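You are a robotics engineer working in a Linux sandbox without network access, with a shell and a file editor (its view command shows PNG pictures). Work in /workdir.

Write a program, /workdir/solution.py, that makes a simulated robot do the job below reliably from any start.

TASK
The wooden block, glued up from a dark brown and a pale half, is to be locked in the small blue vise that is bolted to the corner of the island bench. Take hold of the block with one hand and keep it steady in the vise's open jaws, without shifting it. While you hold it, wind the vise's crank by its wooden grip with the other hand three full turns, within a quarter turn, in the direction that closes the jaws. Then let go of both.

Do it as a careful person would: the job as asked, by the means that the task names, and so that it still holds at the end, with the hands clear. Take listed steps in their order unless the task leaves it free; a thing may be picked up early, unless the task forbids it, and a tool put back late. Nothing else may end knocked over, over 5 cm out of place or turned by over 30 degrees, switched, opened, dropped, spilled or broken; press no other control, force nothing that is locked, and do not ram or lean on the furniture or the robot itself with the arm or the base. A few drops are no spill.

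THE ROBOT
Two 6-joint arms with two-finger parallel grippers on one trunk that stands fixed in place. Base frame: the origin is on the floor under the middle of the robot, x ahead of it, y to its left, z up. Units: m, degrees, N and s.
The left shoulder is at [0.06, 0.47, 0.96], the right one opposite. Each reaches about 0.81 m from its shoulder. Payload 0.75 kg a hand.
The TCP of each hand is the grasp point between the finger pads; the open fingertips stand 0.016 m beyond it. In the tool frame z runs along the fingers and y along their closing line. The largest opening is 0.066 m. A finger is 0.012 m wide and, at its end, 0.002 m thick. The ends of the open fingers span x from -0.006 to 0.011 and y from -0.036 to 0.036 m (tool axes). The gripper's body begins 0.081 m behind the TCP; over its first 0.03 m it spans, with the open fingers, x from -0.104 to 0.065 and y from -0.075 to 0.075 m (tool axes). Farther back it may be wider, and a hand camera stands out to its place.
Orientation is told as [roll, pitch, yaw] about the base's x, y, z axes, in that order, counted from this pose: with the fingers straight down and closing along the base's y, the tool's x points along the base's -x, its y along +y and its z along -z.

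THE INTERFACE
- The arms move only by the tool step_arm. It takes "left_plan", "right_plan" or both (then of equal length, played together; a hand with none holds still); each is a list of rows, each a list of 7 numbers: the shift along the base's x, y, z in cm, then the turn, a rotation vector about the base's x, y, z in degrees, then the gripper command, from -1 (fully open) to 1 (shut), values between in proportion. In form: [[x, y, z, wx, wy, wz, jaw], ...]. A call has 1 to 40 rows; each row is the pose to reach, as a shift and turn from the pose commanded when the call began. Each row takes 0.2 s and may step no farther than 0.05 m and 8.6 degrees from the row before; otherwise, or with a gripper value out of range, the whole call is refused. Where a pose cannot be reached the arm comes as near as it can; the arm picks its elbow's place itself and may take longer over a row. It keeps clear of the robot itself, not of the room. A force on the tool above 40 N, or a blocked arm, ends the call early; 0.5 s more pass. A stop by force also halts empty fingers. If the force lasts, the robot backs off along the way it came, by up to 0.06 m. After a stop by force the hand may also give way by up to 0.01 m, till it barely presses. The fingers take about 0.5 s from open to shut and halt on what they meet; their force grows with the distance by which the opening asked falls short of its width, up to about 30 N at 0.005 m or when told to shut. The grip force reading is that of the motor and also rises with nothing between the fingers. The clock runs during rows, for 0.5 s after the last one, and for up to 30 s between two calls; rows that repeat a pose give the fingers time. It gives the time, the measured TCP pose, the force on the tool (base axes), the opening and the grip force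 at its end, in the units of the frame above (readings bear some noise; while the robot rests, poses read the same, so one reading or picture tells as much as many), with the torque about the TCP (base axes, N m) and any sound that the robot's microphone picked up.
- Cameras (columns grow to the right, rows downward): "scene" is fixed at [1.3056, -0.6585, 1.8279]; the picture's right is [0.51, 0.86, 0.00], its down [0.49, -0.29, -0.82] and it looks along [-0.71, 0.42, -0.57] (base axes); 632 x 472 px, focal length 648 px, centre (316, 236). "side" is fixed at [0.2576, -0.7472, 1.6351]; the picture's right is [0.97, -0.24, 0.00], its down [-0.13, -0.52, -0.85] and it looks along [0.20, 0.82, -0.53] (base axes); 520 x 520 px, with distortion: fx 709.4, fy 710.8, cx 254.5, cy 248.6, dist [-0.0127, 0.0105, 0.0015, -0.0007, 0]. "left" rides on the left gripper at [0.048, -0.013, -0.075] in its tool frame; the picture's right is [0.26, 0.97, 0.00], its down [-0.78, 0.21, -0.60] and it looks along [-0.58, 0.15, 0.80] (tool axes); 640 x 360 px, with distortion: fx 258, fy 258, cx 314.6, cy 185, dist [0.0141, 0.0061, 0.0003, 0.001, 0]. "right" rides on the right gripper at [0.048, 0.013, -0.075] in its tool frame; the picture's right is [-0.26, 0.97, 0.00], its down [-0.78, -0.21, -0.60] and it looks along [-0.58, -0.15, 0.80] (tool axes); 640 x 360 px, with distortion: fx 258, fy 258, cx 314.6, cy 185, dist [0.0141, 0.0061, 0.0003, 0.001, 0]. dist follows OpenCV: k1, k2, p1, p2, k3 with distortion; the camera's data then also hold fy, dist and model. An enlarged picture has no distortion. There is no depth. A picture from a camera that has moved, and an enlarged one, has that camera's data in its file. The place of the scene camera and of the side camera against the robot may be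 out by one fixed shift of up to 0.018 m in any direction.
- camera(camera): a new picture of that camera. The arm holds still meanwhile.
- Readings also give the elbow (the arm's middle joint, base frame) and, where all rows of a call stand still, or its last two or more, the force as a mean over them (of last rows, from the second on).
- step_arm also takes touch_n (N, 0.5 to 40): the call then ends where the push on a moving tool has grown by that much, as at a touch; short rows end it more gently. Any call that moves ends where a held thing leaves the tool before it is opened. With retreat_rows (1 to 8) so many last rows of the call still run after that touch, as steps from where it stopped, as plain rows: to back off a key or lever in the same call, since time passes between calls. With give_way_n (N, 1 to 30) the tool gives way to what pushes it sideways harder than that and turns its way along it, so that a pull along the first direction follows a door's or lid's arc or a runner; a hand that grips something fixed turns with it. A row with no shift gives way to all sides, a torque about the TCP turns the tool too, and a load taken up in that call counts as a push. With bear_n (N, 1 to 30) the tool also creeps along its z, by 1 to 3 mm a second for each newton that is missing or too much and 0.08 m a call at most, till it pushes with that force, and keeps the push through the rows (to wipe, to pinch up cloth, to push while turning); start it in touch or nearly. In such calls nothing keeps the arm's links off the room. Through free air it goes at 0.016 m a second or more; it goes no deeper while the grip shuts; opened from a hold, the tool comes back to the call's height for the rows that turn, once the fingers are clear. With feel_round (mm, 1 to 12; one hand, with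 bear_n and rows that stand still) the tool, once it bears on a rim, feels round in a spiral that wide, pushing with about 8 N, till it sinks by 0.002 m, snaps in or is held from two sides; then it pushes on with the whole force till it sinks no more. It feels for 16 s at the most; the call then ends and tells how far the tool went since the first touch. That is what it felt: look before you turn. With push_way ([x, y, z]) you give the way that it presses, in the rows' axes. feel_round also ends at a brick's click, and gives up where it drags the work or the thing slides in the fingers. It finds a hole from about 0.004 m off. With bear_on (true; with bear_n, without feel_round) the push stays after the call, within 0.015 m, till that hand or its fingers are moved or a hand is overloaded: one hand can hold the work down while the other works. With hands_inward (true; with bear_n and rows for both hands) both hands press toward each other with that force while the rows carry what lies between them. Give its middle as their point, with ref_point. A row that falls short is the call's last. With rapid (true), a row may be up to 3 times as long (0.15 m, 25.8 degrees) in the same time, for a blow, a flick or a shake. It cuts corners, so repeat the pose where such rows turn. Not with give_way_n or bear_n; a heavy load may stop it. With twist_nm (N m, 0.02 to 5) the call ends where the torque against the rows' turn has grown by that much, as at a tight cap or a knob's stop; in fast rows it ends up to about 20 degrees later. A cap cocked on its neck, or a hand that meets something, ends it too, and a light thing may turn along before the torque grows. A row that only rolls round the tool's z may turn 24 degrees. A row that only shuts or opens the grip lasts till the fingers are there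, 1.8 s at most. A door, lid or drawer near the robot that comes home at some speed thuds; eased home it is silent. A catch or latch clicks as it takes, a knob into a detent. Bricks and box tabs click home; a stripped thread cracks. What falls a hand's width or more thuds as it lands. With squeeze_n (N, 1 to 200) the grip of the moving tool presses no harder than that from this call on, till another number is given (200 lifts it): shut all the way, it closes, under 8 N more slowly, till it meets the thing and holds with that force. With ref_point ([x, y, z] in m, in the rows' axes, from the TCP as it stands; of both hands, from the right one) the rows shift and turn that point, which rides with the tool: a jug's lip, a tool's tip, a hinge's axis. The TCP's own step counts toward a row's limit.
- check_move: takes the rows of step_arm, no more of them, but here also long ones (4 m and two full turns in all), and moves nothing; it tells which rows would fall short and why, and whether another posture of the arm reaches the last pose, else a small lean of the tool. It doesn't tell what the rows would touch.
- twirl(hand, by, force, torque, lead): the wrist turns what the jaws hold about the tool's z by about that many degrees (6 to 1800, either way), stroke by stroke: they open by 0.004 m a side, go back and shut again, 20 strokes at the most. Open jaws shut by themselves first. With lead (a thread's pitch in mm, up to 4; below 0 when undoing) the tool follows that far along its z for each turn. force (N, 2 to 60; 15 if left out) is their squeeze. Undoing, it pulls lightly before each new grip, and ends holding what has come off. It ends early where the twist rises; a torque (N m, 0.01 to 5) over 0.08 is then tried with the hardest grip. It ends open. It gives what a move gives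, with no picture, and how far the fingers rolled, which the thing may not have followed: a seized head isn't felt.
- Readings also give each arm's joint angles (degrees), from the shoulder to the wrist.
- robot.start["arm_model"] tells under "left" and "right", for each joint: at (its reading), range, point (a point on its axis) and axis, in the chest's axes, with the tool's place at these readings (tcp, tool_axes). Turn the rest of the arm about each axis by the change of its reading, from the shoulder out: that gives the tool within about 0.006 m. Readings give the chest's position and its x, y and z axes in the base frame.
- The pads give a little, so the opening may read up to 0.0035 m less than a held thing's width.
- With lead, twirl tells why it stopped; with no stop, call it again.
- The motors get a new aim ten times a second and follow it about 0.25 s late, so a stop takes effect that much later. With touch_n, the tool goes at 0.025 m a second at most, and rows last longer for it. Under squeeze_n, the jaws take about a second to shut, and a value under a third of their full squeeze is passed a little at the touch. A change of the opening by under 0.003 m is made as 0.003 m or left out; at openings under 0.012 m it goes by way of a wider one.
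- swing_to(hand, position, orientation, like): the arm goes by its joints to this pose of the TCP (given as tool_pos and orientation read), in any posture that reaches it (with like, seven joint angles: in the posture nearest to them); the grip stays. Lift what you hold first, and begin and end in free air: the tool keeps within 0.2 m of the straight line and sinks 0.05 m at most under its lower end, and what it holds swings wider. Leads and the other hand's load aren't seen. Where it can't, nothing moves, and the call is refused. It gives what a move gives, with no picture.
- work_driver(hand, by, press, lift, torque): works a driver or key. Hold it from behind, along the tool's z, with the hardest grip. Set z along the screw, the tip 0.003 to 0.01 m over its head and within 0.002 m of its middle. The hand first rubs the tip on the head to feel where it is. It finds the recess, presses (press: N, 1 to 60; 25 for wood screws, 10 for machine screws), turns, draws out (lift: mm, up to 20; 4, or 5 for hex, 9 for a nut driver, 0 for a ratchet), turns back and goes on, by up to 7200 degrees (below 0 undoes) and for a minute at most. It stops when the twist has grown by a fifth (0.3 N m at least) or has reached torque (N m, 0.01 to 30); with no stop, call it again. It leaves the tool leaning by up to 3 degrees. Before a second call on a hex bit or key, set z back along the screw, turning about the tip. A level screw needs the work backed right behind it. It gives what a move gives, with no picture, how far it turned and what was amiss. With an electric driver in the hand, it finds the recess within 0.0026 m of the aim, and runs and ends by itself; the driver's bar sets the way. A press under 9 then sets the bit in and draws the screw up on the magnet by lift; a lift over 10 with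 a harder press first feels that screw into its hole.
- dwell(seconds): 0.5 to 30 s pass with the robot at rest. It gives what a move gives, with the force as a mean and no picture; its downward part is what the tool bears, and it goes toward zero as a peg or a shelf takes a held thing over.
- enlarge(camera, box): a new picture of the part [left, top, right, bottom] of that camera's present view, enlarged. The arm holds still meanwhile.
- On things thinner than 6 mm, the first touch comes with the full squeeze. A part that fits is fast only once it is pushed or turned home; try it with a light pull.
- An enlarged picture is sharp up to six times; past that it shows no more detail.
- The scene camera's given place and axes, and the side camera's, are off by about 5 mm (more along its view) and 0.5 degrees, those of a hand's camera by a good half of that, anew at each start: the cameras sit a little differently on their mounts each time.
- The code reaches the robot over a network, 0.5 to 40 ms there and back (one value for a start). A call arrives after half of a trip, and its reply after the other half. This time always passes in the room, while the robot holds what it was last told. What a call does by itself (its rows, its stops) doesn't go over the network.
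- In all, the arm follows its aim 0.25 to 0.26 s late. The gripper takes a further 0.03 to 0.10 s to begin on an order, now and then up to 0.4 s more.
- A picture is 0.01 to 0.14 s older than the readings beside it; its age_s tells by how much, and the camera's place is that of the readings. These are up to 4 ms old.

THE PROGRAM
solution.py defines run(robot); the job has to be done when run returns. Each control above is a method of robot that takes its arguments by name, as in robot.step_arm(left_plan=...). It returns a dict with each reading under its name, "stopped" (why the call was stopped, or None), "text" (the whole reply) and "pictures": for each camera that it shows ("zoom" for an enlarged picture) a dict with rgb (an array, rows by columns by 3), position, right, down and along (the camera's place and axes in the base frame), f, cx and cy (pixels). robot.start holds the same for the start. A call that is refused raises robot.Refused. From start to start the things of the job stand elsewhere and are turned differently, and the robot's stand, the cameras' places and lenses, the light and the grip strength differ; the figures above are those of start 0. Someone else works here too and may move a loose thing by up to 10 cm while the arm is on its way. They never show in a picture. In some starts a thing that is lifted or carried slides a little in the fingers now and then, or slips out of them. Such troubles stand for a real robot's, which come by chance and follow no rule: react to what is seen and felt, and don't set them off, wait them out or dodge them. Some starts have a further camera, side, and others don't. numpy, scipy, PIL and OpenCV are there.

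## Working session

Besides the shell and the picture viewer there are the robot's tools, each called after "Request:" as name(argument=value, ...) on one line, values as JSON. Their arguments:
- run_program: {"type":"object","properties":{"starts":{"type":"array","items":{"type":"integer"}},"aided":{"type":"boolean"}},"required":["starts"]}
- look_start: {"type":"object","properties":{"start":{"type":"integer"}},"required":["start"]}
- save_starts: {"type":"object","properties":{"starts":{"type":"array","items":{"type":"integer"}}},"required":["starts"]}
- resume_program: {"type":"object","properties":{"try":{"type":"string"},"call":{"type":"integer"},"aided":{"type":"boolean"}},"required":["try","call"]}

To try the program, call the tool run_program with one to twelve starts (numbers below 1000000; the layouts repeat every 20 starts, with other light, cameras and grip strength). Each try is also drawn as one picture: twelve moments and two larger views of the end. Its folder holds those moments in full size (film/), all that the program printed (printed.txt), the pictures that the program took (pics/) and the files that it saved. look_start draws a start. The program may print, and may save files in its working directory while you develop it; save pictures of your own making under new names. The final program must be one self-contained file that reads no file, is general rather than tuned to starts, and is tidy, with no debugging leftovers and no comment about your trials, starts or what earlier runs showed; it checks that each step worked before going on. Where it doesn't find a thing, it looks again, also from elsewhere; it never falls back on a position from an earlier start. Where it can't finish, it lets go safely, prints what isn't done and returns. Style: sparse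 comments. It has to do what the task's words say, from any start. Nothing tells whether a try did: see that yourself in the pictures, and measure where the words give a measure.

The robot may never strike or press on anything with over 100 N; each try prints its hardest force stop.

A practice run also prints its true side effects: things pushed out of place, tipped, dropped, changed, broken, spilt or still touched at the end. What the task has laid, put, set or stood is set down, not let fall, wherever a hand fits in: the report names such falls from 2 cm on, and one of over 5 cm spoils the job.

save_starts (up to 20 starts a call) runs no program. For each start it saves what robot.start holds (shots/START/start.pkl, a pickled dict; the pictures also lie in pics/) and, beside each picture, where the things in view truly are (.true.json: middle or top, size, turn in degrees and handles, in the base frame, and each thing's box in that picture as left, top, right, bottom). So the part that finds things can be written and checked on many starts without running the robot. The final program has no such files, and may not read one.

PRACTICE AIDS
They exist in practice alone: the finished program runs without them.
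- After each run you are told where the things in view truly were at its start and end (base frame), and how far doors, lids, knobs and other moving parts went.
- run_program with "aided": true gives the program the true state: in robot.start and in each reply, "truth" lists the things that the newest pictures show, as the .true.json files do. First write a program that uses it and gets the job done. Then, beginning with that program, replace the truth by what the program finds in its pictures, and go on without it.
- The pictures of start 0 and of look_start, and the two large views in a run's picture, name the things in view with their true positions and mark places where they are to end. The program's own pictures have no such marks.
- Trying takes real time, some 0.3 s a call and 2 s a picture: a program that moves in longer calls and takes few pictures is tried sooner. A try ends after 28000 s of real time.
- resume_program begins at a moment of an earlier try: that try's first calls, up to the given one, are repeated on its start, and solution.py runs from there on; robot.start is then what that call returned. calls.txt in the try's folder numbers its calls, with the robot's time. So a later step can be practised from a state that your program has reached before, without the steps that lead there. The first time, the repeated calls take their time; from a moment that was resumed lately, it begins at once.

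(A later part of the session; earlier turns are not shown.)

```bash
cd /workdir && cat dev/c_job.py
```

```text
# Three turns bring the jaw onto the block; a little more clamps it.
THREE_TURNS, CLAMPING, STEP = 1080, 18, 20
HOLD_HEIGHT = 0.086
WINDING_POSTURE = [30, 35, 0, 85, -45, -40, -40]


def grip_middle(angle):
    return spin([0, angle, 0]) @ [0, GRIP_Y + PITCH * angle / 360, CRANK_RADIUS]


def friction_lead(angle):
    """How far the command has to run ahead of the hand for the soft joints to follow the crank."""
    return np.array([0.003, 0, 0.02]) * np.clip(1.5 * spin([0, angle + 15, 0]) @ X, -1, 1)


class Job:
    def __init__(self, robot):
        self.robot, self.readings = robot, robot.start
        self.vise, self.parts = np.eye(4), np.zeros(len(FIXED))
        self.holder, self.winder = Hand(self, "left"), Hand(self, "right")
        self.forward = 1
        self.grip = None
        self.wound = 0.0

    def call(self, control, **arguments):
        self.readings = getattr(self.robot, control)(**arguments)
        return self.readings["stopped"]

    def picture(self, camera):
        return self.robot.camera(camera=camera)["pictures"][camera]

    def survey(self):
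        """Yields pictures: the fixed cameras', then new ones with each hand in turn looking over the bench."""
        pictures = self.robot.start["pictures"]
        fixed = [name for name in ("scene", "side") if name in pictures]
        yield [pictures[name] for name in fixed]
        for side, scout, other in ((1, self.holder, self.winder), (-1, self.winder, self.holder)):
            other.move_to(pose(DOWNWARD, [0.28, -0.47 * side, 1.2]))
            for y in (0.2, 0.05):
                scout.move_to(pose(DOWNWARD, [0.28, y * side, 1.2]))
                yield [self.picture(name) for name in (*fixed, scout.name)]

    def locate_vise(self):
        for pictures in self.survey():
            vise, quality = max((find_vise(View(picture)) for picture in pictures), key=lambda f: f[1])
            if quality > 0.45:
                self.vise = vise
                # The hand on the crank's side winds. The vise's x times forward points away from the robot.
                if vise[0, 0] < 0:
                    self.holder, self.winder, self.forward = self.winder, self.holder, -1
                return
        raise Trouble("the vise was not found")

    def over_block(self, back=0.0, up=0.0):
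        """The pose that pinches the block's top just above the jaws, or one behind and above it."""
        lean = spin([0, -32 * self.forward, 0]) @ frame(-Z, self.forward * Y)
        x, y, _ = BLOCK_MIDDLE + self.parts[SHIFT] / 1000
        return pose(spin(self.parts[TURN] * Z) @ lean, [x - self.forward * (back + 0.004), y + 0.0007, HOLD_HEIGHT + up])

    def find_block(self):
        """Measures the block's place between the jaws in the holding hand's last picture."""
        hand = self.holder
        seen, fingers = hand.seen_vise(), hand.seen_fingers()

        def parts_at(x):
            return np.r_[self.parts[:2], x[0], x[1], 0, 0, 0, x[2]]

        x, quality = align(hand.view, BLOCK, lambda x: {**vise_places(seen, parts_at(x)), **fingers}, [40, 20, 5],
                           grid(np.arange(-40.0, 41, 2), np.arange(-20.0, 3), [0]), CASTING + FINGER_COVERS)
        if quality > 0.35:
            self.parts = parts_at(x)
        return quality > 0.35

    def sink_to(self, up):
        """Sinks and swings only: with friction in the joints, any change of reach lets the hand drop."""
        hand = self.holder
        for _ in range(10):
            (_, aside, rise), _ = hand.miss(self.over_block(up=up))
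            if abs(aside) < 0.0007 and rise > -0.0007:
                return
            hand.move_by(hand.sideways() * aside / hand.sideways()[1] + 0.7 * min(rise, 0) * Z, stride=0.001)

    def come_down_on_block(self):
        hand = self.holder
        for back, up, stride in ((0.05, 0.05, 0.02), (0, 0.04, 0.006), (0, 0.022, 0.003)):
            hand.move_to(self.over_block(back, up), stride)
            if not (hand.look() and self.find_block()):
                return False
        self.sink_to(0.005)
        hand.set_opening(0.048)
        if not hand.look():
            return False
        self.sink_to(0)
        shift, turn = hand.miss(self.over_block())
        return np.all(np.abs(shift) < [0.012, 0.0015, 0.002]) and np.linalg.norm(turn) < 3

    def take_block(self):
        hand = self.holder
        hand.move_to(self.over_block(0.13, 0.15))
        for _ in range(5):
            hand.way_out = [0.06 * Z, 0.05 * Z - 0.11 * self.forward * X]
            hand.get_bearings([self.over_block(*spot) for spot in ((0.12, 0.08), (0.15, 0.12), (0.08, 0.12))])
            if self.come_down_on_block():
                hand.grasp(15)
                if self.holds_block():
                    return
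            hand.withdraw()
        raise Trouble("the block could not be taken hold of in the vise")

    def holds_block(self):
        return self.holder.holds(0.031, 0.039)

    def across(self):
        """The direction across the grip, in the plane of the pads, toward the fingertips."""
        return spin([0, 20 * self.forward, 0]) @ X * self.forward

    def facing_crank(self, position):
        slant = np.radians(35)
        return pose(frame(np.sin(slant) * self.across() + np.cos(slant) * Y, np.cross(Y, self.across())), position)

    def at_grip(self, back=0.0):
        """The grip rolls toward the palm on its way down and out on its way up; the depth leaves room for that."""
        depth = 0.002 - 0.005 * self.forward * np.sin(np.radians(self.parts[CRANK] + 45))
        return self.facing_crank(self.grip + depth * self.across() - back * Y)

    def crank_vantages(self):
        return [self.facing_crank([x * self.forward, y, z])
                for x, y, z in ((-0.07, -0.22, 0.09), (-0.1, -0.25, 0.13), (-0.02, -0.25, 0.13))]

    def place_grip(self, grip):
        turn = (np.degrees(np.arctan2(grip[0], grip[2])) - self.parts[CRANK] + 180) % 360 - 180
        self.grip = grip
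        self.parts[CRANK] += turn

    def find_grip(self):
        """Finds the grip near its expected place in a new picture, and from it the crank's angle."""
        hand = self.winder
        hand.take_picture()
        crank, fingers = hand.seen_vise() @ pose(p=self.grip - grip_middle(0)), hand.seen_fingers()
        x, quality = align(hand.view, CRANK_GRIP, lambda x: {"crank": crank @ pose(p=x / 1000), **fingers}, [10, 5, 10],
                           grid(np.arange(-12.0, 13), [-4, 0, 4], np.arange(-12.0, 13)), FINGER_COVERS)
        grip = self.grip + x / 1000
        found = quality > 0.4 and abs(np.hypot(grip[0], grip[2]) - CRANK_RADIUS) < 0.012
        if found:
            self.place_grip(grip)
        return found

    def reach_grip(self):
        hand = self.winder
        hand.get_bearings(self.crank_vantages(), play=CRANK_FREE, crank_turns=(0, -15, 15, -30, 30))
        self.grip = grip_middle(self.parts[CRANK])
        hand.way_out = [-0.07 * Y, -0.07 * Y + 0.03 * Z - 0.03 * self.forward * X]
        for back in (0.1, 0.06):
            hand.move_to(self.at_grip(back))
            hand.look(CRANK_FREE)
            self.grip = grip_middle(self.parts[CRANK])
        if not self.find_grip():
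            return False
        hand.move_to(self.at_grip(), stride=0.01)
        hand.look(CRANK_FREE)
        self.grip = grip_middle(self.parts[CRANK])
        return True

    def centre_on_grip(self):
        for attempt in range(8):
            if not self.find_grip():
                return False
            shift, turn = self.winder.miss(self.at_grip())
            if abs(shift @ self.across()) < 0.002 + 0.0004 * attempt and np.linalg.norm(shift) < 0.006 + 0.001 * attempt:
                return True
            self.winder.move_by(shift, turn, stride=0.005)
        return False

    def take_grip(self):
        hand = self.winder
        for _ in range(4):
            if (hand.way_out or self.reach_grip()) and self.centre_on_grip():
                hand.grasp(8)
                if self.holds_grip():
                    return
            hand.withdraw()
        raise Trouble("the crank's grip could not be taken hold of")

    def holds_grip(self):
        return self.winder.holds(0.011, 0.023)

    def turn_crank(self, step):
        """Leads the grip on by some degrees, drawing it back to its depth; tells whether it still sits well."""
        hand, angle, across = self.winder, self.parts[CRANK], self.across()
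        draw = np.clip(hand.miss(self.at_grip())[0] @ across, -0.003, 0.003) * across
        push = hand.force() * [1, 1, 0]
        relief = 0.0003 * push * (1 - 20 / max(np.linalg.norm(push), 20))
        path = [grip_middle(a) + friction_lead(a) for a in np.linspace(angle, angle + step, 5)]
        before = hand.position()
        stop = hand.play([(path[k] - path[0] + (draw + relief) * k / 4, ZERO) for k in range(1, 5)])
        self.place_grip(self.grip + (hand.position() - before) * [1, 0, 1])
        in_hand = self.find_grip() and self.holds_grip()
        offset = hand.position() - self.grip
        return in_hand and not stop and -0.009 < offset @ across < 0.018 and abs(offset[1]) < 0.01

    def wind(self):
        first, stalls = self.parts[CRANK], 0
        for _ in range(150):
            if not self.holds_block():
                self.holder.withdraw()
                self.take_block()
            step = min(STEP, THREE_TURNS + CLAMPING - self.wound + 2)
            sits_well = self.turn_crank(step)
            gain, self.wound = self.parts[CRANK] - first - self.wound, self.parts[CRANK] - first
            stalls = stalls + 1 if gain < 0.2 * step else 0
            if self.wound > THREE_TURNS + CLAMPING - 4 or (stalls >= 2 and self.wound > THREE_TURNS - 30):
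                return
            if stalls >= 5:
                break
            if not sits_well:
                self.winder.release()
                self.take_grip()
        raise Trouble("the crank does not turn any farther")

    def check_clamped(self):
        hand = self.holder
        hand.get_bearings([self.over_block(*spot) for spot in ((0.1, 0.1), (0.14, 0.12))], play=JAW_FREE)
        if not self.find_block():
            raise Trouble("the block is not seen in the vise")
        if JAW_GAP - jaw_travel(self.parts) > 0.003:
            raise Trouble("the jaws have not closed on the block")

    def let_go(self):
        for hand in (self.winder, self.holder):
            try:
                hand.withdraw()
            except (Trouble, self.robot.Refused) as trouble:
                print(f"Not done: the {hand.name} hand is not clear: {trouble}.")

    def work(self):
        self.locate_vise()
        self.take_block()
        self.winder.swing_to(self.crank_vantages()[0], WINDING_POSTURE)
        self.take_grip()
        self.wind()
        self.let_go()
        self.check_clamped()


def run(robot):
    job = Job(robot)
    try:
        job.work()
    except (Trouble, robot.Refused) as trouble:
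        print(f"Not done: {trouble}. The crank has been wound {job.wound / 360:.2f} of 3 turns.")
        job.let_go()
```

```bash
cd /workdir && cat dev/a_vision.py; cat dev/dbg.py; cat dev/mk.sh
```

```text
"""Hold the glued block in the vise with one hand and wind the crank three turns with the other."""
import cv2
import numpy as np
from scipy.ndimage import map_coordinates
from scipy.spatial import ConvexHull
from scipy.spatial.transform import Rotation

# Vise frame: origin on the screw, y along it from the crank to the fixed jaw, z up.
CRANK_RADIUS = 0.068
GRIP_Y = -0.055
PITCH = 0.008
JAW_GAP = 0.024
BLOCK_MIDDLE = np.array([0, 0.141, 0.045])
VISE_MIDDLE = np.array([0, 0.14, 0.02])

BLUE, PALE, DARK, GLUE, STEEL, GRIP, FINGER = range(1, 8)


def unit(v):
    return v / np.linalg.norm(v, axis=-1, keepdims=True)


def spin(degrees):
    return Rotation.from_rotvec(degrees, degrees=True).as_matrix()


def turn_of(R):
    return Rotation.from_matrix(R).as_rotvec(degrees=True)


def pose(R=None, p=(0, 0, 0)):
    T = np.eye(4)
    T[:3, 3] = p
    if R is not None:
        T[:3, :3] = R
    return T


def about(point, degrees, shift=(0, 0, 0)):
    R = spin(degrees)
    return pose(R, point - R @ point + shift)


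def moved(T, points):
    return points @ T[:3, :3].T + T[:3, 3]


inverse = np.linalg.inv


class Solid:
    """The convex hull of some corners (mm), grown by a rounding radius."""

    def __init__(self, group, stuff, corners, rounding=0.0, sharp=False):
        self.group, self.stuff, self.sharp = group, stuff, sharp
        self.rounding = rounding / 1000
        corners = np.array(corners, float) / 1000
        hull = ConvexHull(corners)
        planes = hull.equations
        self.planes = planes[np.unique(planes.round(6), axis=0, return_index=True)[1]]
        pairs = [(i, j) for i, others in enumerate(hull.neighbors) for j in others
                 if j > i and planes[i, :3] @ planes[j, :3] < 0.9999]
        self.ends = np.array([corners[np.intersect1d(*hull.simplices[list(pair)])] for pair in pairs])
        self.sides = planes[np.array(pairs)]

    def depth(self, place, rays):
        """Where rays from the camera enter the solid; place is its frame in the camera's."""
        eye = inverse(place)[:3, 3]
        height = self.planes[:, :3] @ eye + self.planes[:, 3] - 0.8 * self.rounding
        slope = rays @ place[:3, :3] @ self.planes[:, :3].T
        slope[np.abs(slope) < 1e-9] = 1e-9
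        reach = -height / slope
        enter = np.where(slope < 0, reach, -np.inf).max(1)
        leave = np.where(slope > 0, reach, np.inf).min(1)
        return np.where((enter < leave) & (enter > 0), enter, np.inf)

    def edges(self, place, spacing):
        """Rows of point, direction, outward normal and crease flag for the edges the camera faces."""
        eye = inverse(place)[:3, 3]
        facing = (self.sides[:, :, :3] @ eye + self.sides[:, :, 3] > self.rounding).sum(1)
        rows = [np.zeros((0, 10))]
        for i in np.flatnonzero((facing == 1) | ((facing == 2) & self.sharp)):
            a, b = self.ends[i]
            across = np.cross(b - a, a - eye)
            count = round(np.linalg.norm(across) / np.sum(((a + b) / 2 - eye) ** 2) / spacing + 0.3)
            if count:
                normal = unit(across) * (np.sign(across @ self.sides[i, :, :3].sum(0)) or 1)
                points = a + (np.arange(count)[:, None] + 0.5) / count * (b - a) + self.rounding * normal
                rows.append(np.c_[points, np.tile([*unit(b - a), *normal, facing[i] == 2], (count, 1))])
        return np.vstack(rows)


def prism(half, profile):
    return [(x, y, z) for x in (-half, half) for y, z in profile]


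def box(half, y0, y1, z0, z1):
    return prism(half, [(y, z) for y in (y0, y1) for z in (z0, z1)])


def rod(radius, y0, y1, z=0):
    return [(radius * np.sin(a), y, z + radius * np.cos(a)) for y in (y0, y1) for a in np.arange(24) * np.pi / 12]


def finger(side, length, rounding=0.0):
    tip = np.array([(-1.5, -0.1, 14.6), (8.35, -0.1, 14.6), (8.35, 1.9, 14.6), (-1.5, 1.9, 14.6)])
    run = np.array([(-13.6, 3.7, -38.6), (3.0, 3.7, -38.6), (7.7, 17.1, -38.6), (-13.6, 17.1, -38.6)]) / 38.6
    return Solid(side, FINGER, np.vstack([tip, tip + run * length]) * [1, side, 1], rounding)


CASTING = [
    Solid("body", BLUE, box(60, 95.5, 230, -35, -31), 4.8),
    Solid("body", BLUE, box(25, 80, 225, -22, 10), 4.8),
    Solid("body", BLUE, prism(40.3, [(169.5, 17), (213, 17), (187.4, 60.5), (169.5, 60.5)]), 4.8),
    Solid("body", PALE, box(45, 161, 165.3, 21, 64.8), sharp=True),
    Solid("jaw", BLUE, box(17, 30.2, 65, -17.7, 23.5), 4.8),
    Solid("jaw", BLUE, prism(40.3, [(45.2, 21.7), (92.5, 21.7), (92.5, 60.5), (72, 60.5), (45.2, 29)]), 4.8),
    Solid("jaw", PALE, box(45, 96.7, 101, 21, 64.8), sharp=True),
]
CRANK_ARM = [Solid("crank", STEEL, rod(12, -25, 26)), Solid("crank", STEEL, box(5, -25, -17, 0, 74))]
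CRANK_GRIP = [Solid("crank", GRIP, rod(7.5, -82.5, -27.5, 68), 2.55)]
BLOCK = [
    Solid("block", PALE, box(40, 123, 141, 15, 75), sharp=True),
    Solid("block", DARK, box(40, 141, 159, 15, 75), sharp=True),
    Solid("block", GLUE, box(38, 139.5, 142.5, 74, 76.2), 0.5),
]
VISE = CASTING + CRANK_ARM + CRANK_GRIP + BLOCK
FINGER_ENDS = [finger(side, 42) for side in (-1, 1)]
FINGER_COVERS = [finger(side, 72, 1.5) for side in (-1, 1)]

# What can move on the vise: crank (degrees), jaw (mm), block shift (mm) and block turn (degrees).
CRANK, JAW, SHIFT, TURN = 0, 1, slice(2, 5), slice(5, 8)
FIXED = np.zeros(8)
CRANK_FREE, JAW_FREE = 10 * np.eye(8)[[CRANK, JAW]]


def jaw_travel(parts):
    return PITCH * parts[CRANK] / 360 + parts[JAW] / 1000


def block_place(parts):
    return about(BLOCK_MIDDLE, parts[TURN], parts[SHIFT] / 1000)


def vise_places(T, parts):
    jaw = T @ pose(p=[0, jaw_travel(parts), 0])
    return {"body": T, "jaw": jaw, "crank": jaw @ pose(spin([0, parts[CRANK], 0])), "block": T @ block_place(parts)}


def finger_places(T, gap):
    return {side: T @ pose(p=[0, side * gap / 2, 0]) for side in (-1, 1)}


class View:
    """A picture without distortion, with its camera."""

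    def __init__(self, picture):
        rgb = picture["rgb"]
        self.focal = np.array([picture["f"], picture.get("fy", picture["f"])])
        self.centre = np.array([picture["cx"], picture["cy"]]) - 0.5
        if np.any(picture.get("dist", 0)):
            K = np.array([[self.focal[0], 0, self.centre[0]], [0, self.focal[1], self.centre[1]], [0, 0, 1]])
            maps = cv2.initUndistortRectifyMap(K, np.array(picture["dist"], float), None, K, rgb.shape[1::-1], cv2.CV_32F)
            rgb = cv2.remap(rgb, *maps, cv2.INTER_CUBIC, borderMode=cv2.BORDER_REPLICATE)
        axes = np.c_[picture["right"], picture["down"], picture["along"]]
        self.place = pose(Rotation.from_matrix(axes).as_matrix(), picture["position"])
        self.size = np.array(rgb.shape[1::-1])
        self.rgb = cv2.GaussianBlur(rgb.astype(np.float32), (0, 0), 0.7)
        red, _, blue = np.moveaxis(self.rgb, 2, 0)
        self.blueness = (blue - red) / (blue + red + 30)
        self.tones = np.moveaxis(self.rgb / 255, 2, 0)
        self.slope_maps = {}

    def pixels(self, points):
        return points[..., :2] / points[..., 2:] * self.focal + self.centre

    def rays(self, pixels):
        return np.c_[(pixels - self.centre) / self.focal, np.ones(len(pixels))]

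    def inside(self, pixels, margin=0):
        return ((pixels >= margin) & (pixels <= self.size - 1 - margin)).all(-1)

    def slopes(self, blur):
        """Directions of the blueness and brightness gradients, as complex numbers that fade where flat."""
        if blur not in self.slope_maps:
            maps = []
            for image, floor in ((self.blueness, 0.05), (self.tones.mean(0) ** 0.7, 0.03)):
                gy, gx = np.gradient(cv2.GaussianBlur(image, (0, 0), blur) * blur)
                maps.append((gx + 1j * gy) / (np.hypot(gx, gy) + floor))
            self.slope_maps[blur] = np.array(maps, np.complex64)
        return self.slope_maps[blur]


class Outline:
    """Points on the visible edges of solids that stand at given places in the camera's frame."""

    def __init__(self, view, solids, places, spacing=4.0, covers=(), margin=4):
        self.view = view
        rows = [s.edges(places[s.group], spacing / view.focal[0]) for s in solids]
        owner = np.concatenate([np.full(len(r), i) for i, r in enumerate(rows)])
        seen = [np.c_[moved(places[s.group], r[:, :3]), r[:, 3:6] @ places[s.group][:3, :3].T,
                      r[:, 6:9] @ places[s.group][:3, :3].T] for s, r in zip(solids, rows)]
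        rows, (points, along, outward) = np.vstack(rows), np.split(np.vstack(seen), 3, axis=1)
        pixels = view.pixels(points)
        along = unit(view.pixels(points + 1e-4 * along) - pixels)
        normals = np.c_[along[:, 1], -along[:, 0]]
        normals *= np.sign(((view.pixels(points + 1e-4 * outward) - pixels) * normals).sum(1))[:, None]

        everything = [*solids, *covers]
        stuffs = np.array([s.stuff for s in everything])
        rays = view.rays(np.vstack([pixels, pixels - 2 * normals, pixels + 2 * normals]))
        depths = np.array([s.depth(places[s.group], rays) for s in everything]).reshape(len(everything), 3, -1)
        _, within, beyond = np.where(np.isfinite(depths.min(0)), stuffs[depths.argmin(0)], 0)
        depths[owner, 0, np.arange(len(owner))] = np.inf
        stuff = stuffs[owner]
        keep = ((points[:, 2] > 0.01) & view.inside(pixels, margin) & (depths[:, 0].min(0) > points[:, 2] - 0.0005)
                & (within == stuff) & ((beyond != FINGER) | (stuff == GRIP)) & ((beyond != stuff) | (rows[:, 9] > 0)))
        keep &= (stuff != FINGER) | (rows[:, 2] > -0.024)
        self.points, self.pixels, self.normals, self.stuff = rows[keep, :3], pixels[keep], normals[keep], stuff[keep]
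        self.blue_side = (beyond[keep] == BLUE) * 1.0 - (self.stuff == BLUE)
        self.members = {group: np.array([s.group == group for s in solids])[owner[keep]] for group in places}

    def project(self, places):
        pixels = self.pixels.copy()
        for group, members in self.members.items():
            pixels[members] = self.view.pixels(moved(places[group], self.points[members]))
        return pixels

    def agreement(self, pixels, blur):
        """How well the picture's gradients run across the edges, were their points at these pixels."""
        column, row = np.moveaxis(np.clip(np.rint(pixels), 0, self.view.size - 1).astype(int), -1, 0)
        slope = self.view.slopes(blur)[(self.blue_side == 0) * 1, row, column]
        across = slope.real * self.normals[:, 0] + slope.imag * self.normals[:, 1]
        score = np.where(self.blue_side == 0, np.abs(across) - 0.5 * np.abs(slope), across * self.blue_side)
        return score * self.view.inside(pixels)

    def offsets(self, reach):
        """Distances along the normals to the nearest strong edges, and which points have one."""
        steps = np.arange(-reach - 1, reach + 1.01, 0.5)
        where = np.moveaxis(self.pixels[:, None] + self.normals[:, None] * steps[:, None], -1, 0)[::-1]
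        profiles = np.array([map_coordinates(tone, where, order=1, mode="nearest") for tone in self.view.tones])
        rises, steps = profiles[..., 2:] - profiles[..., :-2], steps[1:-1]
        side = self.blue_side[:, None]
        strength = np.where(side != 0, (rises[2] - rises[0]) * side, np.linalg.norm(rises, axis=0))
        best = np.clip((strength * np.exp(-0.5 * (steps / reach) ** 2)).argmax(1), 1, len(steps) - 2)
        before, peak, after = (strength[np.arange(len(best)), best + k] for k in (-1, 0, 1))
        found = (peak >= before) & (peak >= after) & (peak > 0.016)
        return steps[best] + 0.25 * (before - after) / np.minimum(before - 2 * peak + after, -1e-9), found


def fit(view, solids, place, spread, x=None, reaches=(7, 5, 3, 2, 2), covers=()):
    """Finds the x, expected within spread of zero, at which the solids at place(x) lie on the picture's edges.

    Returns x and which of the outline's points lie on an edge."""
    spread = np.array(spread, float)
    x = np.zeros(len(spread)) if x is None else x.copy()
    free = np.flatnonzero(spread)
    stiffness = 4 / spread[free] ** 2
    for reach in reaches:
        outline = Outline(view, solids, place(x), covers=covers)
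        offsets, found = outline.offsets(reach)
        J = np.stack([((outline.project(place(x + 0.01 * d)) - outline.pixels) * outline.normals).sum(1) / 0.01
                      for d in np.eye(len(x))[free]], 1)
        step = np.zeros(len(free))
        for softness in (0.8, 0.6, 0.4, 0.3, 0.25, 0.25, 0.25):
            weights = found / (1 + ((offsets - J @ step) / (reach * softness)) ** 2)
            step = np.linalg.solve(J.T @ (J * weights[:, None]) + np.diag(stiffness),
                                   J.T @ (weights * offsets) - stiffness * x[free])
        x[free] += step
    return x, found & (np.abs(offsets - J @ step) < 1)


def grid(*axes):
    return np.stack(np.meshgrid(*axes, indexing="ij"), -1).reshape(-1, len(axes))


def share(hits):
    return hits.sum() / max(len(hits), 1)


def align(view, solids, place, spread, trials, covers=()):
    """Like fit, but starts from the best of some trial values; returns x and its quality."""
    outline = Outline(view, solids, place(0 * trials[0]), covers=covers)
    if len(outline.pixels) < 15:
        return 0 * trials[0], 0
    pixels = np.array([outline.project(place(x)) for x in trials])
    start = trials[outline.agreement(pixels, 2).mean(1).argmax()]
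    x, hits = fit(view, solids, place, spread, start, (4, 3, 2), covers)
    return x, share(hits)


def blue_spots(view, count=4):
    score = cv2.GaussianBlur(np.clip(view.rgb[..., 2] - view.rgb[..., 0] - 20, 0, 80), (0, 0), 8)
    for _ in range(count):
        _, top, _, spot = cv2.minMaxLoc(score)
        if top < 2:
            return
        yield np.array(spot, float)
        cv2.circle(score, spot, 45, 0, -1)


def fit_whole(view, vise, parts, reaches):
    """Refines the vise's pose in the base frame, keeping it nearly upright."""
    def at(x):
        return vise @ about(VISE_MIDDLE, x[3:], x[:3] / 1000)

    x, hits = fit(view, VISE, lambda x: vise_places(inverse(view.place) @ at(x), parts),
                     [50, 50, 50, 1, 1, 10], reaches=reaches)
    return at(x), share(hits) if len(hits) > 60 else 0


def find_vise(view):
    """Searches a whole picture over place, distance and turn; returns the best pose and its quality."""
    eye, candidates = view.place[:3, 3], []
    for spot in blue_spots(view):
        ray = view.place[:3, :3] @ view.rays(spot[None])[0]
        depths = [d for d in 0.15 * 1.08 ** np.arange(36) if 0.65 < (eye + d * ray)[2] < 1.15
                  and 0.25 < np.hypot(*(eye + d * ray)[:2]) < 1.0]
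        if not depths:
            continue
        middle = depths[len(depths) // 2]
        blur = max(1.5, round(0.006 * view.focal[0] / middle))
        shifts = grid(*[np.arange(-9, 10) * 1.5 * blur] * 2)
        for yaw in range(0, 360, 12):
            R = spin([0, 0, yaw])
            vise = pose(R, eye + middle * ray - R @ VISE_MIDDLE)
            outline = Outline(view, CASTING, vise_places(inverse(view.place) @ vise, FIXED), 3 * blur,
                              CRANK_ARM + CRANK_GRIP + BLOCK, -200)
            scores = np.array([outline.agreement(spot + (outline.pixels - spot) * middle / d + shifts[:, None],
                                                 blur).mean(1) for d in depths])
            i, j = np.unravel_index(scores.argmax(), scores.shape)
            point = moved(view.place, view.rays((spot + shifts[j])[None])[0] * depths[i])
            candidates.append((scores.max(), blur, pose(R, point - R @ VISE_MIDDLE)))
    candidates.sort(key=lambda c: -c[0])
    fits = [fit_whole(view, vise, FIXED, (2 * blur, 1.5 * blur, blur, 2, 2)) for _, blur, vise in candidates[:5]]
    return max(fits, key=lambda f: f[1], default=(None, 0))


def fit_mount(view, mount, gap):
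    """Corrects the tool's frame in the hand camera's by the fingers' outline."""
    def at(x):
        return pose(spin(x[3:]), x[:3] / 1000) @ mount

    trials = grid(*[np.arange(-7.0, 8)] * 3, [0], [0], [0])
    x, quality = align(view, FINGER_ENDS, lambda x: finger_places(at(x), gap), [3, 3, 3, 0.2, 0.2, 0.2], trials)
    return at(x), quality


def match_vise(view, seen, parts, count=4):
    """The likeliest poses of the vise in the camera's frame that lie roughly near the expected one."""
    outline = Outline(view, VISE, vise_places(seen, parts), 7, margin=-20)
    if len(outline.pixels) < 20:
        return []
    middle = outline.pixels.mean(0)
    shifts = grid(*[np.arange(-75, 76, 5)] * 2)
    anchor = view.rays(middle[None])[0] * np.median(moved(seen, outline.points)[:, 2])
    found = []
    for roll, scale in grid([-8, -4, 0, 4, 8], [0.82, 0.91, 1, 1.1, 1.21]):
        pixels = middle + (outline.pixels - middle) @ spin([0, 0, roll])[:2, :2].T * scale
        scores = outline.agreement(pixels + shifts[:, None], 3).mean(1)
        aim = view.rays((middle + shifts[scores.argmax()])[None])[0] * anchor[2]
        swing = np.degrees(np.cross(unit(anchor), unit(aim))) / 2
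        found.append((scores.max(), about(anchor, swing + [0, 0, roll], aim / scale - anchor) @ seen))
    return [T for _, T in sorted(found, key=lambda f: -f[0])[:count]]


def track_vise(view, seen, parts, play, fingers, search):
    """Fits the vise in a hand camera's picture; play is how far each moving part may be from its expected place."""
    pivot = moved(seen, np.array([0, 0.06, 0.05]))

    def at(x):
        return about(pivot, x[3:6], x[:3] / 1000) @ seen

    def run_fit(start, reaches):
        step = start @ inverse(seen)
        x = np.r_[(moved(step, pivot) - pivot) * 1000, turn_of(step[:3, :3]), np.zeros(8)]
        return fit(view, VISE, lambda x: {**vise_places(at(x), parts + x[6:]), **fingers},
                   [20, 20, 20, 4, 4, 4, *play], x, reaches, FINGER_COVERS)

    fits = [run_fit(seen, (9, 7, 5, 3, 2, 2))]
    if search or share(fits[0][1]) < 0.6:
        fits += [run_fit(start, (6, 5, 4, 3, 2, 2)) for start in match_vise(view, seen, parts)]
    x, hits = max(fits, key=lambda f: share(f[1]) * len(f[1]) ** 0.3)
    return at(x), parts + x[6:], share(hits) if len(hits) > 60 else 0


np.set_printoptions(precision=1,suppress=True,linewidth=170)
import pickle
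_T={};_Q={}
def _truth(r):
    for x in r.get('truth') or []: _T[x['name']]=x
def tr():
    o=''
    if 'glued block' in _T: b=_T['glued block'];o+=f" |{[round(v*1000)%1000 for v in b['centre']]} {b['yaw']} {b['tilt']}"
    if 'vise crank' in _T: o+=f" {_T['vise crank']['now']}"
    return o
def _pic(self,camera):
    r=self.robot.camera(camera=camera);_truth(r);return r['pictures'][camera]
Job.picture=_pic
def _wrapq(name):
    f=globals()[name]
    def g(*a,**k):
        r=f(*a,**k);_Q[name]=r[-1] if name=='align' else max(r[-1],_Q.get(name,0));_Q[name+'x']=r[0];return r
    globals()[name]=g
for _n in('align','track_vise'):_wrapq(_n)
def _after(cls,name,fn):
    f=getattr(cls,name)
    def g(self,*a,**k):
        r=f(self,*a,**k);fn(self,r,*a);return r
    setattr(cls,name,g)
_after(Hand,'look',lambda h,r,*a:print(f"look {h.name[0]} t{h.job.readings['time_s']:.0f} q{_Q.pop('track_vise'):.2f} m{h.mount_quality:.2f} pos {h.position()*1000} err {h.shift_error*1000} {turn_of(h.turn_error)} lag{h.lag*1000} c{h.job.parts[0]:.1f} j{h.job.parts[1]:.1f}",tr()))
_after(Job,'find_block',lambda j,r:print(f"   block q{_Q['align']:.2f} {_Q['alignx']}"))
def _fg(j,r):
    h=j.winder;m=h.position()-j.grip
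    print(f"grip t{j.readings['time_s']:.0f} q{_Q['align']:.2f} a{j.parts[0]:7.1f} r{np.hypot(j.grip[0],j.grip[2])*1000:.1f} u{m@j.across()*1000:5.1f} v{m[1]*1000:4.1f} dy{(j.grip-grip_middle(j.parts[0]))[1]*1000:4.1f} F{h.reading('force')} lag{h.lag*1000} g{h.reading('finger_gap')*1000:.1f} {j.holder.reading('finger_gap')*1000:.1f}",tr(),'' if r else 'NOTFOUND')
_after(Job,'find_grip',_fg)
_after(Hand,'set_opening',lambda h,r,o:print(f"   open {h.name[0]} {o} -> {h.reading('finger_gap')} {h.reading('grasp_force')} pos {h.position()*1000}"))
_after(Hand,'play',lambda h,r,*a:r and print('   STOP',h.name,r))
_after(Job,'sink_to',lambda j,r,*a:print(f"   settled t{j.readings['time_s']:.0f} {j.holder.position()*1000} lag{j.holder.lag*1000} turn{j.holder.miss(j.over_block())[1]}"))
#!/bin/sh
cd /workdir && cat dev/a_vision.py dev/b_hand.py dev/c_job.py "$@" > solution.py && python3 -c "import solution"
```

```bash
cd /workdir && cut -c1-200 runs/013_start0/printed.txt
```

```text
look l t9 q0.69 m0.86 pos [-117.1  147.1  165.9] err [ 8.6  8.9 -4.5] [-0.4 -1.4 -0.4] lag[ 2.3  1.9 -0.7] c0.0 j0.0  |[590, 141, 935] 0.0 0 0.0
look l t11 q0.66 m0.86 pos [-55.6 144.6 128.7] err [ 8.9  9.6 -5.3] [-0.2 -1.7 -0.4] lag[ 4.2 -0.3  5.8] c0.0 j0.0  |[590, 141, 935] 0.0 0 0.0
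   block q0.72 [-0.   0.1  0.3]
look l t14 q0.68 m0.86 pos [ -1.8 140.5 125.5] err [ 9.6  9.7 -4.8] [-0.3 -1.2  0.2] lag[2.7 1.1 6.7] c0.0 j0.0  |[590, 141, 935] 0.0 0 0.0
   block q0.75 [-0.1  0.1  0.2]
look l t17 q0.56 m0.86 pos [ -2.9 141.7  86.4] err [ 8.4  9.6 -4.9] [ 0.1 -1.6 -0.1] lag[ 0.4  1.  28.2] c0.0 j0.0  |[590, 141, 935] 0.0 0 0.0
   block q0.67 [-0.1  0.1  0.1]
   settled t17 [ -2.9 141.7  86.4] lag[ 0.4  1.  28.2] turn[-1.6 -1.  -0. ]
   open l 0.048 -> 0.0479 0.0 pos [ -3.4 141.4  86.6]
look l t19 q0.62 m0.86 pos [ -3.4 141.4  86.6] err [ 8.4  9.6 -4.9] [ 0.2 -1.6 -0.1] lag[ 0.9  1.3 28. ] c0.0 j0.0  |[590, 141, 935] 0.0 0 0.0
   settled t19 [ -3.4 141.4  86.6] lag[ 0.9  1.3 28. ] turn[-1.5 -1.1  0. ]
   open l 0 -> 0.0356 14.8 pos [ -3.1 142.3  87.1]
look r t26 q0.62 m0.84 pos [ -67.  -203.1   80.9] err [ 3.6 16.2 -7.4] [-0.8 -1.3  0.1] lag[ 0.  -1.   4.1] c-0.0 j0.0  |[590, 142, 936] 0.0 1 0.0
look r t31 q0.57 m0.84 pos [  -3.4 -157.2   64.4] err [ 4.7 16.8 -7.3] [-1.  -1.4  0.3] lag[3.2 1.8 8.2] c-0.9 j0.0  |[590, 142, 937] 0.0 1 0.0
look r t33 q0.53 m0.84 pos [  -1.2 -115.8   67.2] err [ 5.5 16.8 -7.3] [-1.  -1.7  0.6] lag[2.7 2.6 9.6] c-0.4 j0.0  |[590, 142, 937] 0.0 1 0.0
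grip t33 q0.75 a   -0.4 r67.9 u -0.4 v-60.9 dy 0.0 F[-15.2, -8.0, 3.3] lag[2.7 2.6 9.6] g66.0 35.6  |[590, 142, 937] 0.0 1 0.0 
look r t36 q0.64 m0.84 pos [ -1.2 -54.1  67.7] err [ 5.7 17.1 -6.5] [-0.9 -1.4  0.4] lag[ 2.1  2.  11.1] c-0.2 j0.0  |[590, 142, 938] 0.0 1 0.0
grip t36 q0.77 a   -0.2 r68.0 u -0.7 v 0.8 dy 0.1 F[-15.3, -11.5, 2.9] lag[ 2.1  2.  11.1] g66.0 35.6  |[590, 142, 938] 0.0 1 0.0 
   open r 0 -> 0.0195 7.6 pos [  0.5 -53.5  67.8]
grip t42 q0.80 a    8.6 r68.2 u  9.5 v 4.1 dy-0.4 F[-17.5, -8.6, 7.8] lag[ 2.9 -0.5  1.9] g16.2 35.6  |[589, 142, 939] 0.0 1 8.5 
grip t43 q0.73 a   25.0 r68.5 u 12.8 v 3.8 dy 0.1 F[-14.7, -7.2, 10.5] lag[ 0.7 -0.7 -6.1] g15.5 35.6  |[590, 142, 939] 0.0 1 24.9 
grip t45 q0.78 a   38.6 r68.6 u 15.2 v 3.8 dy 0.2 F[-10.6, -5.0, 11.5] lag[  0.3  -0.6 -10.1] g14.9 35.6  |[590, 143, 940] 0.0 1 38.7 
grip t46 q0.82 a   53.0 r68.3 u 17.0 v 3.6 dy-0.4 F[-8.1, -2.9, 12.5] lag[ -1.8   0.4 -14.1] g14.9 35.6  |[590, 143, 940] 0.0 1 53.3 
grip t48 q0.79 a   82.1 r68.3 u 12.5 v-2.6 dy 0.3 F[-8.7, -4.5, 10.6] lag[-4.2  5.6 -3.1] g15.5 35.6  |[590, 143, 940] 0.0 1 82.9 
grip t49 q0.80 a  103.4 r67.7 u 10.6 v-3.3 dy 0.2 F[10.6, 5.1, 5.3] lag[-5.8  6.3 -1.3] g15.8 35.6  |[590, 143, 940] 0.0 1 104.0 
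grip t51 q0.70 a  126.9 r67.7 u  8.9 v-3.2 dy-0.7 F[10.7, 3.3, 5.8] lag[-5.4  7.1  2.4] g16.2 35.6  |[590, 142, 941] 0.0 1 127.2 
grip t52 q0.82 a  158.4 r67.8 u 14.9 v-2.8 dy-0.8 F[18.9, 9.5, 0.4] lag[-2.   6.5 21. ] g15.2 35.6  |[590, 142, 941] 0.0 1 158.4 
grip t54 q0.72 a  183.4 r67.6 u 16.4 v-3.5 dy-0.9 F[21.5, 11.9, -5.7] lag[ 0.1  7.3 33.1] g14.9 35.6  |[590, 143, 941] 0.0 1 183.1 
grip t55 q0.72 a  204.2 r67.9 u 13.5 v-3.3 dy-1.1 F[20.2, 11.5, -11.4] lag[ 2.1  8.  42.3] g15.5 35.6  |[590, 142, 941] 0.0 1 203.5 
grip t57 q0.73 a  222.0 r68.5 u 10.7 v-3.3 dy-1.2 F[20.1, 10.8, -10.8] lag[ 1.8  8.6 45.5] g15.8 35.6  |[590, 142, 941] 0.0 1 221.7 
grip t58 q0.84 a  238.8 r68.6 u  8.2 v-3.3 dy-1.2 F[17.2, 7.1, -13.7] lag[ 1.8  9.  48.8] g16.5 35.6  |[590, 142, 942] 0.0 1 238.5 
grip t60 q0.81 a  253.1 r68.7 u  7.6 v-2.5 dy-1.0 F[17.0, 7.0, -16.6] lag[ 1.1  8.3 55.4] g16.5 35.6  |[590, 142, 942] 0.0 1 253.0 
   STOP right stopped in row 4 (right hand): the force on the tool passed its limit at 40 N (the readings are from after the stop); the commanded pose is now the measured one
grip t61 q0.80 a  255.7 r68.7 u  7.5 v-2.7 dy-1.2 F[1.4, 2.6, 2.2] lag[0. 0. 0.] g16.5 35.6  |[589, 143, 942] 0.0 1 255.4 
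   open r 0.066 -> 0.0653 0.1 pos [-59.5 -53.1 -21. ]
grip t64 q0.59 a  255.1 r68.8 u  7.7 v-2.6 dy-1.2 F[-0.6, 0.6, -0.1] lag[ 1.8  1.8 12.1] g65.3 35.6  |[589, 143, 942] 0.0 1 254.9 
   open r 0 -> 0.0165 9.5 pos [-59.5 -53.1 -21. ]
grip t70 q0.74 a  258.3 r68.5 u  7.4 v-2.9 dy-0.9 F[11.6, 8.1, -18.1] lag[ 1.   2.3 32.2] g16.5 35.6  |[589, 142, 942] 0.0 1 258.3 
grip t72 q0.73 a  277.8 r68.9 u  6.6 v-2.4 dy-0.9 F[5.5, 3.6, -16.4] lag[ 2.5  1.8 32.6] g16.8 35.6  |[590, 142, 942] 0.0 1 277.7 
grip t74 q0.86 a  294.9 r68.6 u  7.1 v-1.9 dy-0.7 F[-2.3, -2.6, -15.5] lag[ 3.   1.1 36.3] g16.8 35.6  |[589, 142, 942] 0.0 1 295.2 
grip t75 q0.74 a  311.6 r68.2 u  7.9 v-1.5 dy-0.5 F[-4.6, -4.1, -13.1] lag[ 1.9  0.6 35.8] g16.8 35.6  |[589, 142, 942] 0.0 1 311.9 
grip t77 q0.88 a  332.1 r68.7 u  3.5 v-1.6 dy-0.3 F[-16.8, -10.4, -7.5] lag[ 2.6  0.5 24.2] g17.8 35.6  |[590, 142, 942] 0.0 1 332.2 
grip t78 q0.84 a  348.9 r68.7 u  3.9 v-1.3 dy-0.2 F[-21.6, -14.2, -1.2] lag[ 2.9  0.1 15.5] g17.8 35.6  |[589, 142, 942] 0.0 1 349.0 
grip t80 q0.84 a  365.2 r68.5 u  5.0 v-0.6 dy-0.1 F[-21.6, -11.6, 0.7] lag[ 1.8 -1.5  6.5] g17.5 35.6  |[589, 142, 942] 0.0 1 365.4 
grip t82 q0.70 a  378.8 r68.6 u  8.6 v 0.4 dy-0.1 F[-17.2, -10.5, 5.1] lag[ 1.5 -3.  -2.8] g16.5 35.6  |[589, 142, 942] 0.0 1 378.9 
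grip t83 q0.62 a  393.5 r68.9 u 11.2 v-0.1 dy 0.2 F[-19.1, -9.7, 7.6] lag[ 0.7 -2.7 -7.8] g15.8 35.6  |[589, 142, 942] 0.0 1 393.8 
grip t85 q0.79 a  406.2 r68.7 u 13.5 v 0.1 dy 0.3 F[-16.8, -7.4, 9.1] lag[ -0.3  -3.  -12.4] g15.5 35.6  |[589, 142, 942] 0.0 1 406.7 
grip t86 q0.81 a  418.5 r68.6 u 15.5 v 0.3 dy 0.2 F[-12.2, -4.1, 10.9] lag[ -2.4  -3.  -18.4] g14.9 35.6  |[589, 142, 942] 0.0 1 419.1 
grip t88 q0.79 a  441.0 r67.9 u 14.2 v-3.9 dy-0.2 F[-7.2, -2.9, 8.5] lag[ -5.3   1.6 -14.5] g15.5 35.6  |[589, 142, 942] 0.0 1 442.1 
grip t89 q0.75 a  460.0 r67.9 u 12.2 v-6.0 dy-0.1 F[11.0, 7.2, 4.6] lag[ -8.    3.6 -15.6] g15.8 35.6  |[589, 142, 941] 0.0 1 460.9 
grip t91 q0.77 a  483.6 r67.4 u 11.0 v-6.7 dy-0.6 F[10.5, 5.6, 3.5] lag[ -8.2   4.7 -11.8] g16.2 35.6  |[589, 142, 941] 0.0 1 484.0 
grip t92 q0.81 a  514.7 r67.4 u 16.5 v-6.5 dy-0.7 F[17.8, 8.2, -5.7] lag[-4.8  4.4  7.4] g14.9 35.6  |[589, 142, 941] 0.0 1 514.9 
grip t93 q0.85 a  540.3 r67.5 u 17.7 v-7.2 dy-0.9 F[22.2, 12.6, -11.8] lag[-2.2  5.2 20.1] g14.5 35.6  |[589, 142, 941] 0.0 1 539.8 
grip t95 q0.81 a  561.7 r67.9 u 15.5 v-7.7 dy-1.0 F[21.4, 13.8, -15.6] lag[-0.1  6.6 29.5] g14.9 35.6  |[589, 142, 941] 0.0 1 561.0 
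grip t97 q0.83 a  579.7 r68.2 u 12.7 v-7.4 dy-0.8 F[18.1, 11.8, -18.0] lag[-0.2  7.  33. ] g15.5 35.6  |[589, 142, 941] 0.0 1 579.1 
grip t99 q0.85 a  596.6 r68.4 u 10.1 v-7.4 dy-0.8 F[17.4, 9.3, -17.8] lag[-0.6  7.3 35.9] g16.2 35.6  |[589, 142, 941] 0.0 1 596.1 
grip t100 q0.78 a  616.5 r68.8 u  8.5 v-5.9 dy-1.3 F[12.4, 6.4, -19.2] lag[-0.1  6.3 36.3] g16.2 35.6  |[589, 142, 941] 0.0 1 616.4 
grip t102 q0.71 a  638.4 r68.7 u  8.0 v-4.4 dy-0.6 F[8.3, 1.4, -15.4] lag[-0.5  4.  34.4] g16.5 35.6  |[589, 142, 941] 0.0 1 638.5 
grip t104 q0.81 a  653.7 r68.6 u  6.6 v-3.9 dy-0.7 F[-2.1, -1.7, -15.7] lag[ 1.4  3.7 39.5] g17.2 35.6  |[589, 142, 941] 0.0 1 653.9 
grip t105 q0.93 a  670.9 r68.4 u  6.8 v-2.7 dy-0.7 F[-4.4, -5.0, -13.4] lag[ 0.8  2.6 38.5] g17.2 35.6  |[589, 142, 941] 0.0 1 671.1 
grip t107 q0.74 a  691.2 r68.7 u  3.0 v-2.7 dy-0.3 F[-12.7, -10.6, -8.9] lag[ 1.1  2.2 27.5] g18.2 35.6  |[589, 142, 941] 0.0 1 691.5 
grip t108 q0.74 a  712.2 r68.4 u  0.1 v-2.6 dy-0.3 F[-19.9, -13.8, 0.4] lag[ 0.   2.1 16.8] g19.8 35.6  |[589, 142, 941] 0.0 1 712.3 
grip t110 q0.85 a  729.7 r68.6 u  0.9 v-1.9 dy 0.1 F[-21.9, -14.2, 2.6] lag[0.  0.3 6.9] g19.5 35.6  |[589, 142, 941] 0.0 1 729.7 
grip t112 q0.65 a  741.1 r68.7 u  5.4 v-0.3 dy 0.1 F[-19.5, -9.9, 4.9] lag[ 0.7 -2.  -2. ] g17.5 35.6  |[589, 142, 941] 0.0 1 741.4 
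grip t114 q0.74 a  753.6 r68.8 u  9.5 v 0.0 dy 0.1 F[-19.4, -10.1, 7.6] lag[-0.  -2.5 -7. ] g16.2 35.6  |[589, 142, 941] 0.0 1 753.8 
grip t115 q0.73 a  765.9 r68.5 u 11.6 v 0.4 dy-0.0 F[-16.4, -7.8, 7.5] lag[ -0.7  -2.9 -11.9] g15.8 35.6  |[589, 142, 941] 0.0 1 766.5 
grip t116 q0.78 a  777.3 r68.7 u 13.5 v 0.1 dy 0.1 F[-11.0, -4.6, 10.1] lag[ -2.1  -2.5 -19. ] g15.5 35.6  |[589, 142, 941] 0.0 1 778.0 
grip t118 q0.68 a  796.5 r68.1 u 12.5 v-3.7 dy-0.2 F[-7.1, -4.5, 9.9] lag[ -4.8   1.6 -19. ] g15.8 35.6  |[589, 142, 940] 0.0 1 797.5 
grip t119 q0.70 a  819.0 r67.9 u 11.9 v-5.3 dy-0.4 F[7.7, 3.8, 5.8] lag[ -8.    3.4 -15.3] g15.8 35.6  |[589, 142, 941] 0.0 1 819.7 
grip t121 q0.70 a  843.5 r67.6 u 10.8 v-6.1 dy-0.6 F[9.8, 4.4, 3.8] lag[ -8.    4.3 -10.2] g15.8 35.6  |[589, 142, 940] 0.0 1 843.9 
grip t123 q0.77 a  876.6 r67.5 u 16.8 v-6.0 dy-0.9 F[16.6, 9.4, -7.2] lag[-2.8  4.1 10.1] g14.5 35.6  |[589, 142, 940] 0.0 1 876.5 
grip t124 q0.68 a  901.0 r67.5 u 17.1 v-6.8 dy-0.8 F[22.0, 14.8, -12.9] lag[-0.8  4.8 22.1] g14.5 35.6  |[589, 142, 940] 0.0 1 900.5 
grip t126 q0.69 a  921.3 r67.9 u 14.4 v-7.2 dy-0.8 F[19.1, 12.7, -16.8] lag[ 0.8  6.3 31.5] g15.2 35.6  |[589, 142, 940] 0.0 1 920.7 
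grip t128 q0.66 a  939.3 r68.4 u 11.7 v-6.8 dy-1.0 F[17.6, 9.6, -19.9] lag[ 0.   6.7 35.5] g15.8 35.6  |[589, 142, 940] 0.0 1 938.9 
grip t130 q0.80 a  957.9 r68.5 u  8.9 v-7.0 dy-0.8 F[13.6, 7.8, -18.8] lag[ 0.4  6.6 36.6] g16.2 35.6  |[589, 142, 940] 0.0 1 957.5 
grip t132 q0.71 a  969.9 r68.6 u  7.1 v-6.9 dy-0.8 F[20.1, 12.1, -24.7] lag[-0.8  6.6 45.4] g16.8 35.6  |[589, 142, 940] 0.0 1 969.8 
   STOP right stopped in row 3 (right hand): the force on the tool passed its limit at 40 N (the readings are from after the stop); the commanded pose is now the measured one
grip t133 q0.78 a  972.2 r68.6 u  6.9 v-6.9 dy-1.2 F[1.9, 1.2, 1.3] lag[0. 0. 0.] g16.8 35.6  |[589, 142, 940] 0.0 1 972.0 
   open r 0.066 -> 0.0657 0.0 pos [-58.9 -41.3 -24.8]
grip t137 q0.83 a  972.0 r68.7 u  7.2 v-7.0 dy-0.9 F[2.5, 0.8, -0.4] lag[ 1.6  1.6 12.7] g65.7 35.6  |[589, 142, 940] 0.0 1 971.7 
grip t138 q0.85 a  971.6 r68.7 u  2.0 v 2.5 dy-0.5 F[-5.2, -4.1, 6.8] lag[-0.7 -1.2 -6.1] g65.7 35.6  |[589, 142, 939] 0.0 1 971.6 
grip t140 q0.69 a  971.6 r68.7 u  8.1 v-0.1 dy-0.7 F[3.9, 1.8, 3.5] lag[-3.2 -0.9 -8.1] g65.7 35.6  |[589, 142, 939] 0.0 0 971.6 
   open r 0 -> 0.0165 8.7 pos [-57.7 -34.5 -24.4]
grip t146 q0.71 a  973.5 r68.7 u  6.9 v-1.4 dy-1.4 F[22.3, 16.4, -14.9] lag[-3.5  1.5 16.2] g16.8 35.6  |[589, 142, 938] 0.0 0 973.3 
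grip t148 q0.70 a  979.4 r68.7 u  5.9 v-1.6 dy-1.3 F[12.7, 8.2, -18.4] lag[-0.8  3.3 32.5] g17.2 35.6  |[589, 142, 938] 0.0 0 979.5 
grip t149 q0.74 a  996.0 r68.8 u  6.6 v-1.5 dy-0.6 F[7.3, 5.8, -16.9] lag[ 1.   2.5 36.5] g16.8 35.6  |[589, 142, 938] 0.0 0 996.0 
grip t151 q0.80 a 1013.4 r68.5 u  6.6 v-1.1 dy-0.5 F[-1.9, -2.2, -15.3] lag[ 2.   2.  39.8] g16.8 35.6  |[589, 142, 938] 0.0 0 1013.8 
grip t152 q0.81 a 1030.8 r68.4 u  7.4 v-0.3 dy-0.5 F[-2.4, -3.0, -14.6] lag[ 0.7  1.3 38.9] g16.8 35.6  |[589, 142, 938] 0.0 0 1031.1 
grip t154 q0.77 a 1050.8 r68.5 u  3.3 v-0.2 dy-0.7 F[-16.5, -12.5, -8.2] lag[ 1.6  1.4 28.5] g18.2 35.6  |[589, 143, 938] 0.0 0 1051.2 
grip t156 q0.81 a 1071.1 r68.2 u  0.6 v-0.3 dy-0.0 F[-21.7, -17.2, -2.9] lag[ 1.   0.7 18.3] g19.5 35.6  |[589, 143, 938] 0.0 0 1071.5 
grip t157 q0.74 a 1086.2 r68.3 u  2.7 v 0.6 dy-0.2 F[-19.9, -11.8, 1.3] lag[ 1.4 -1.3  8.6] g18.5 35.6  |[589, 143, 938] 0.0 0 1086.2 
grip t159 q0.76 a 1091.8 r68.3 u  7.2 v 2.8 dy-0.4 F[-20.4, -12.3, 5.3] lag[ 2.5 -3.7  2.3] g16.8 35.6  |[589, 143, 938] 0.0 0 1091.8 
grip t160 q0.68 a 1094.2 r68.3 u  9.3 v 3.1 dy-0.0 F[-23.3, -12.9, 5.8] lag[ 3.2 -4.8 -1.3] g16.2 35.6  |[589, 143, 938] 0.0 0 1094.2 
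   open r 0.066 -> 0.066 0.0 pos [ 26.3 -27.4  62. ]
   open l 0.066 -> 0.066 0.1 pos [ -4.2 143.2  90.3]
look l t176 q0.56 m0.86 pos [-111.   135.8  186.9] err [ 4.   4.6 -4.5] [ 0.1 -2.3  0.5] lag[-2.6  6.2 31.6] c1094.2 j-2.3  |[589, 143, 938] 0.0 0 1093.8
   block q0.53 [-0.   0.4  0.4]
```

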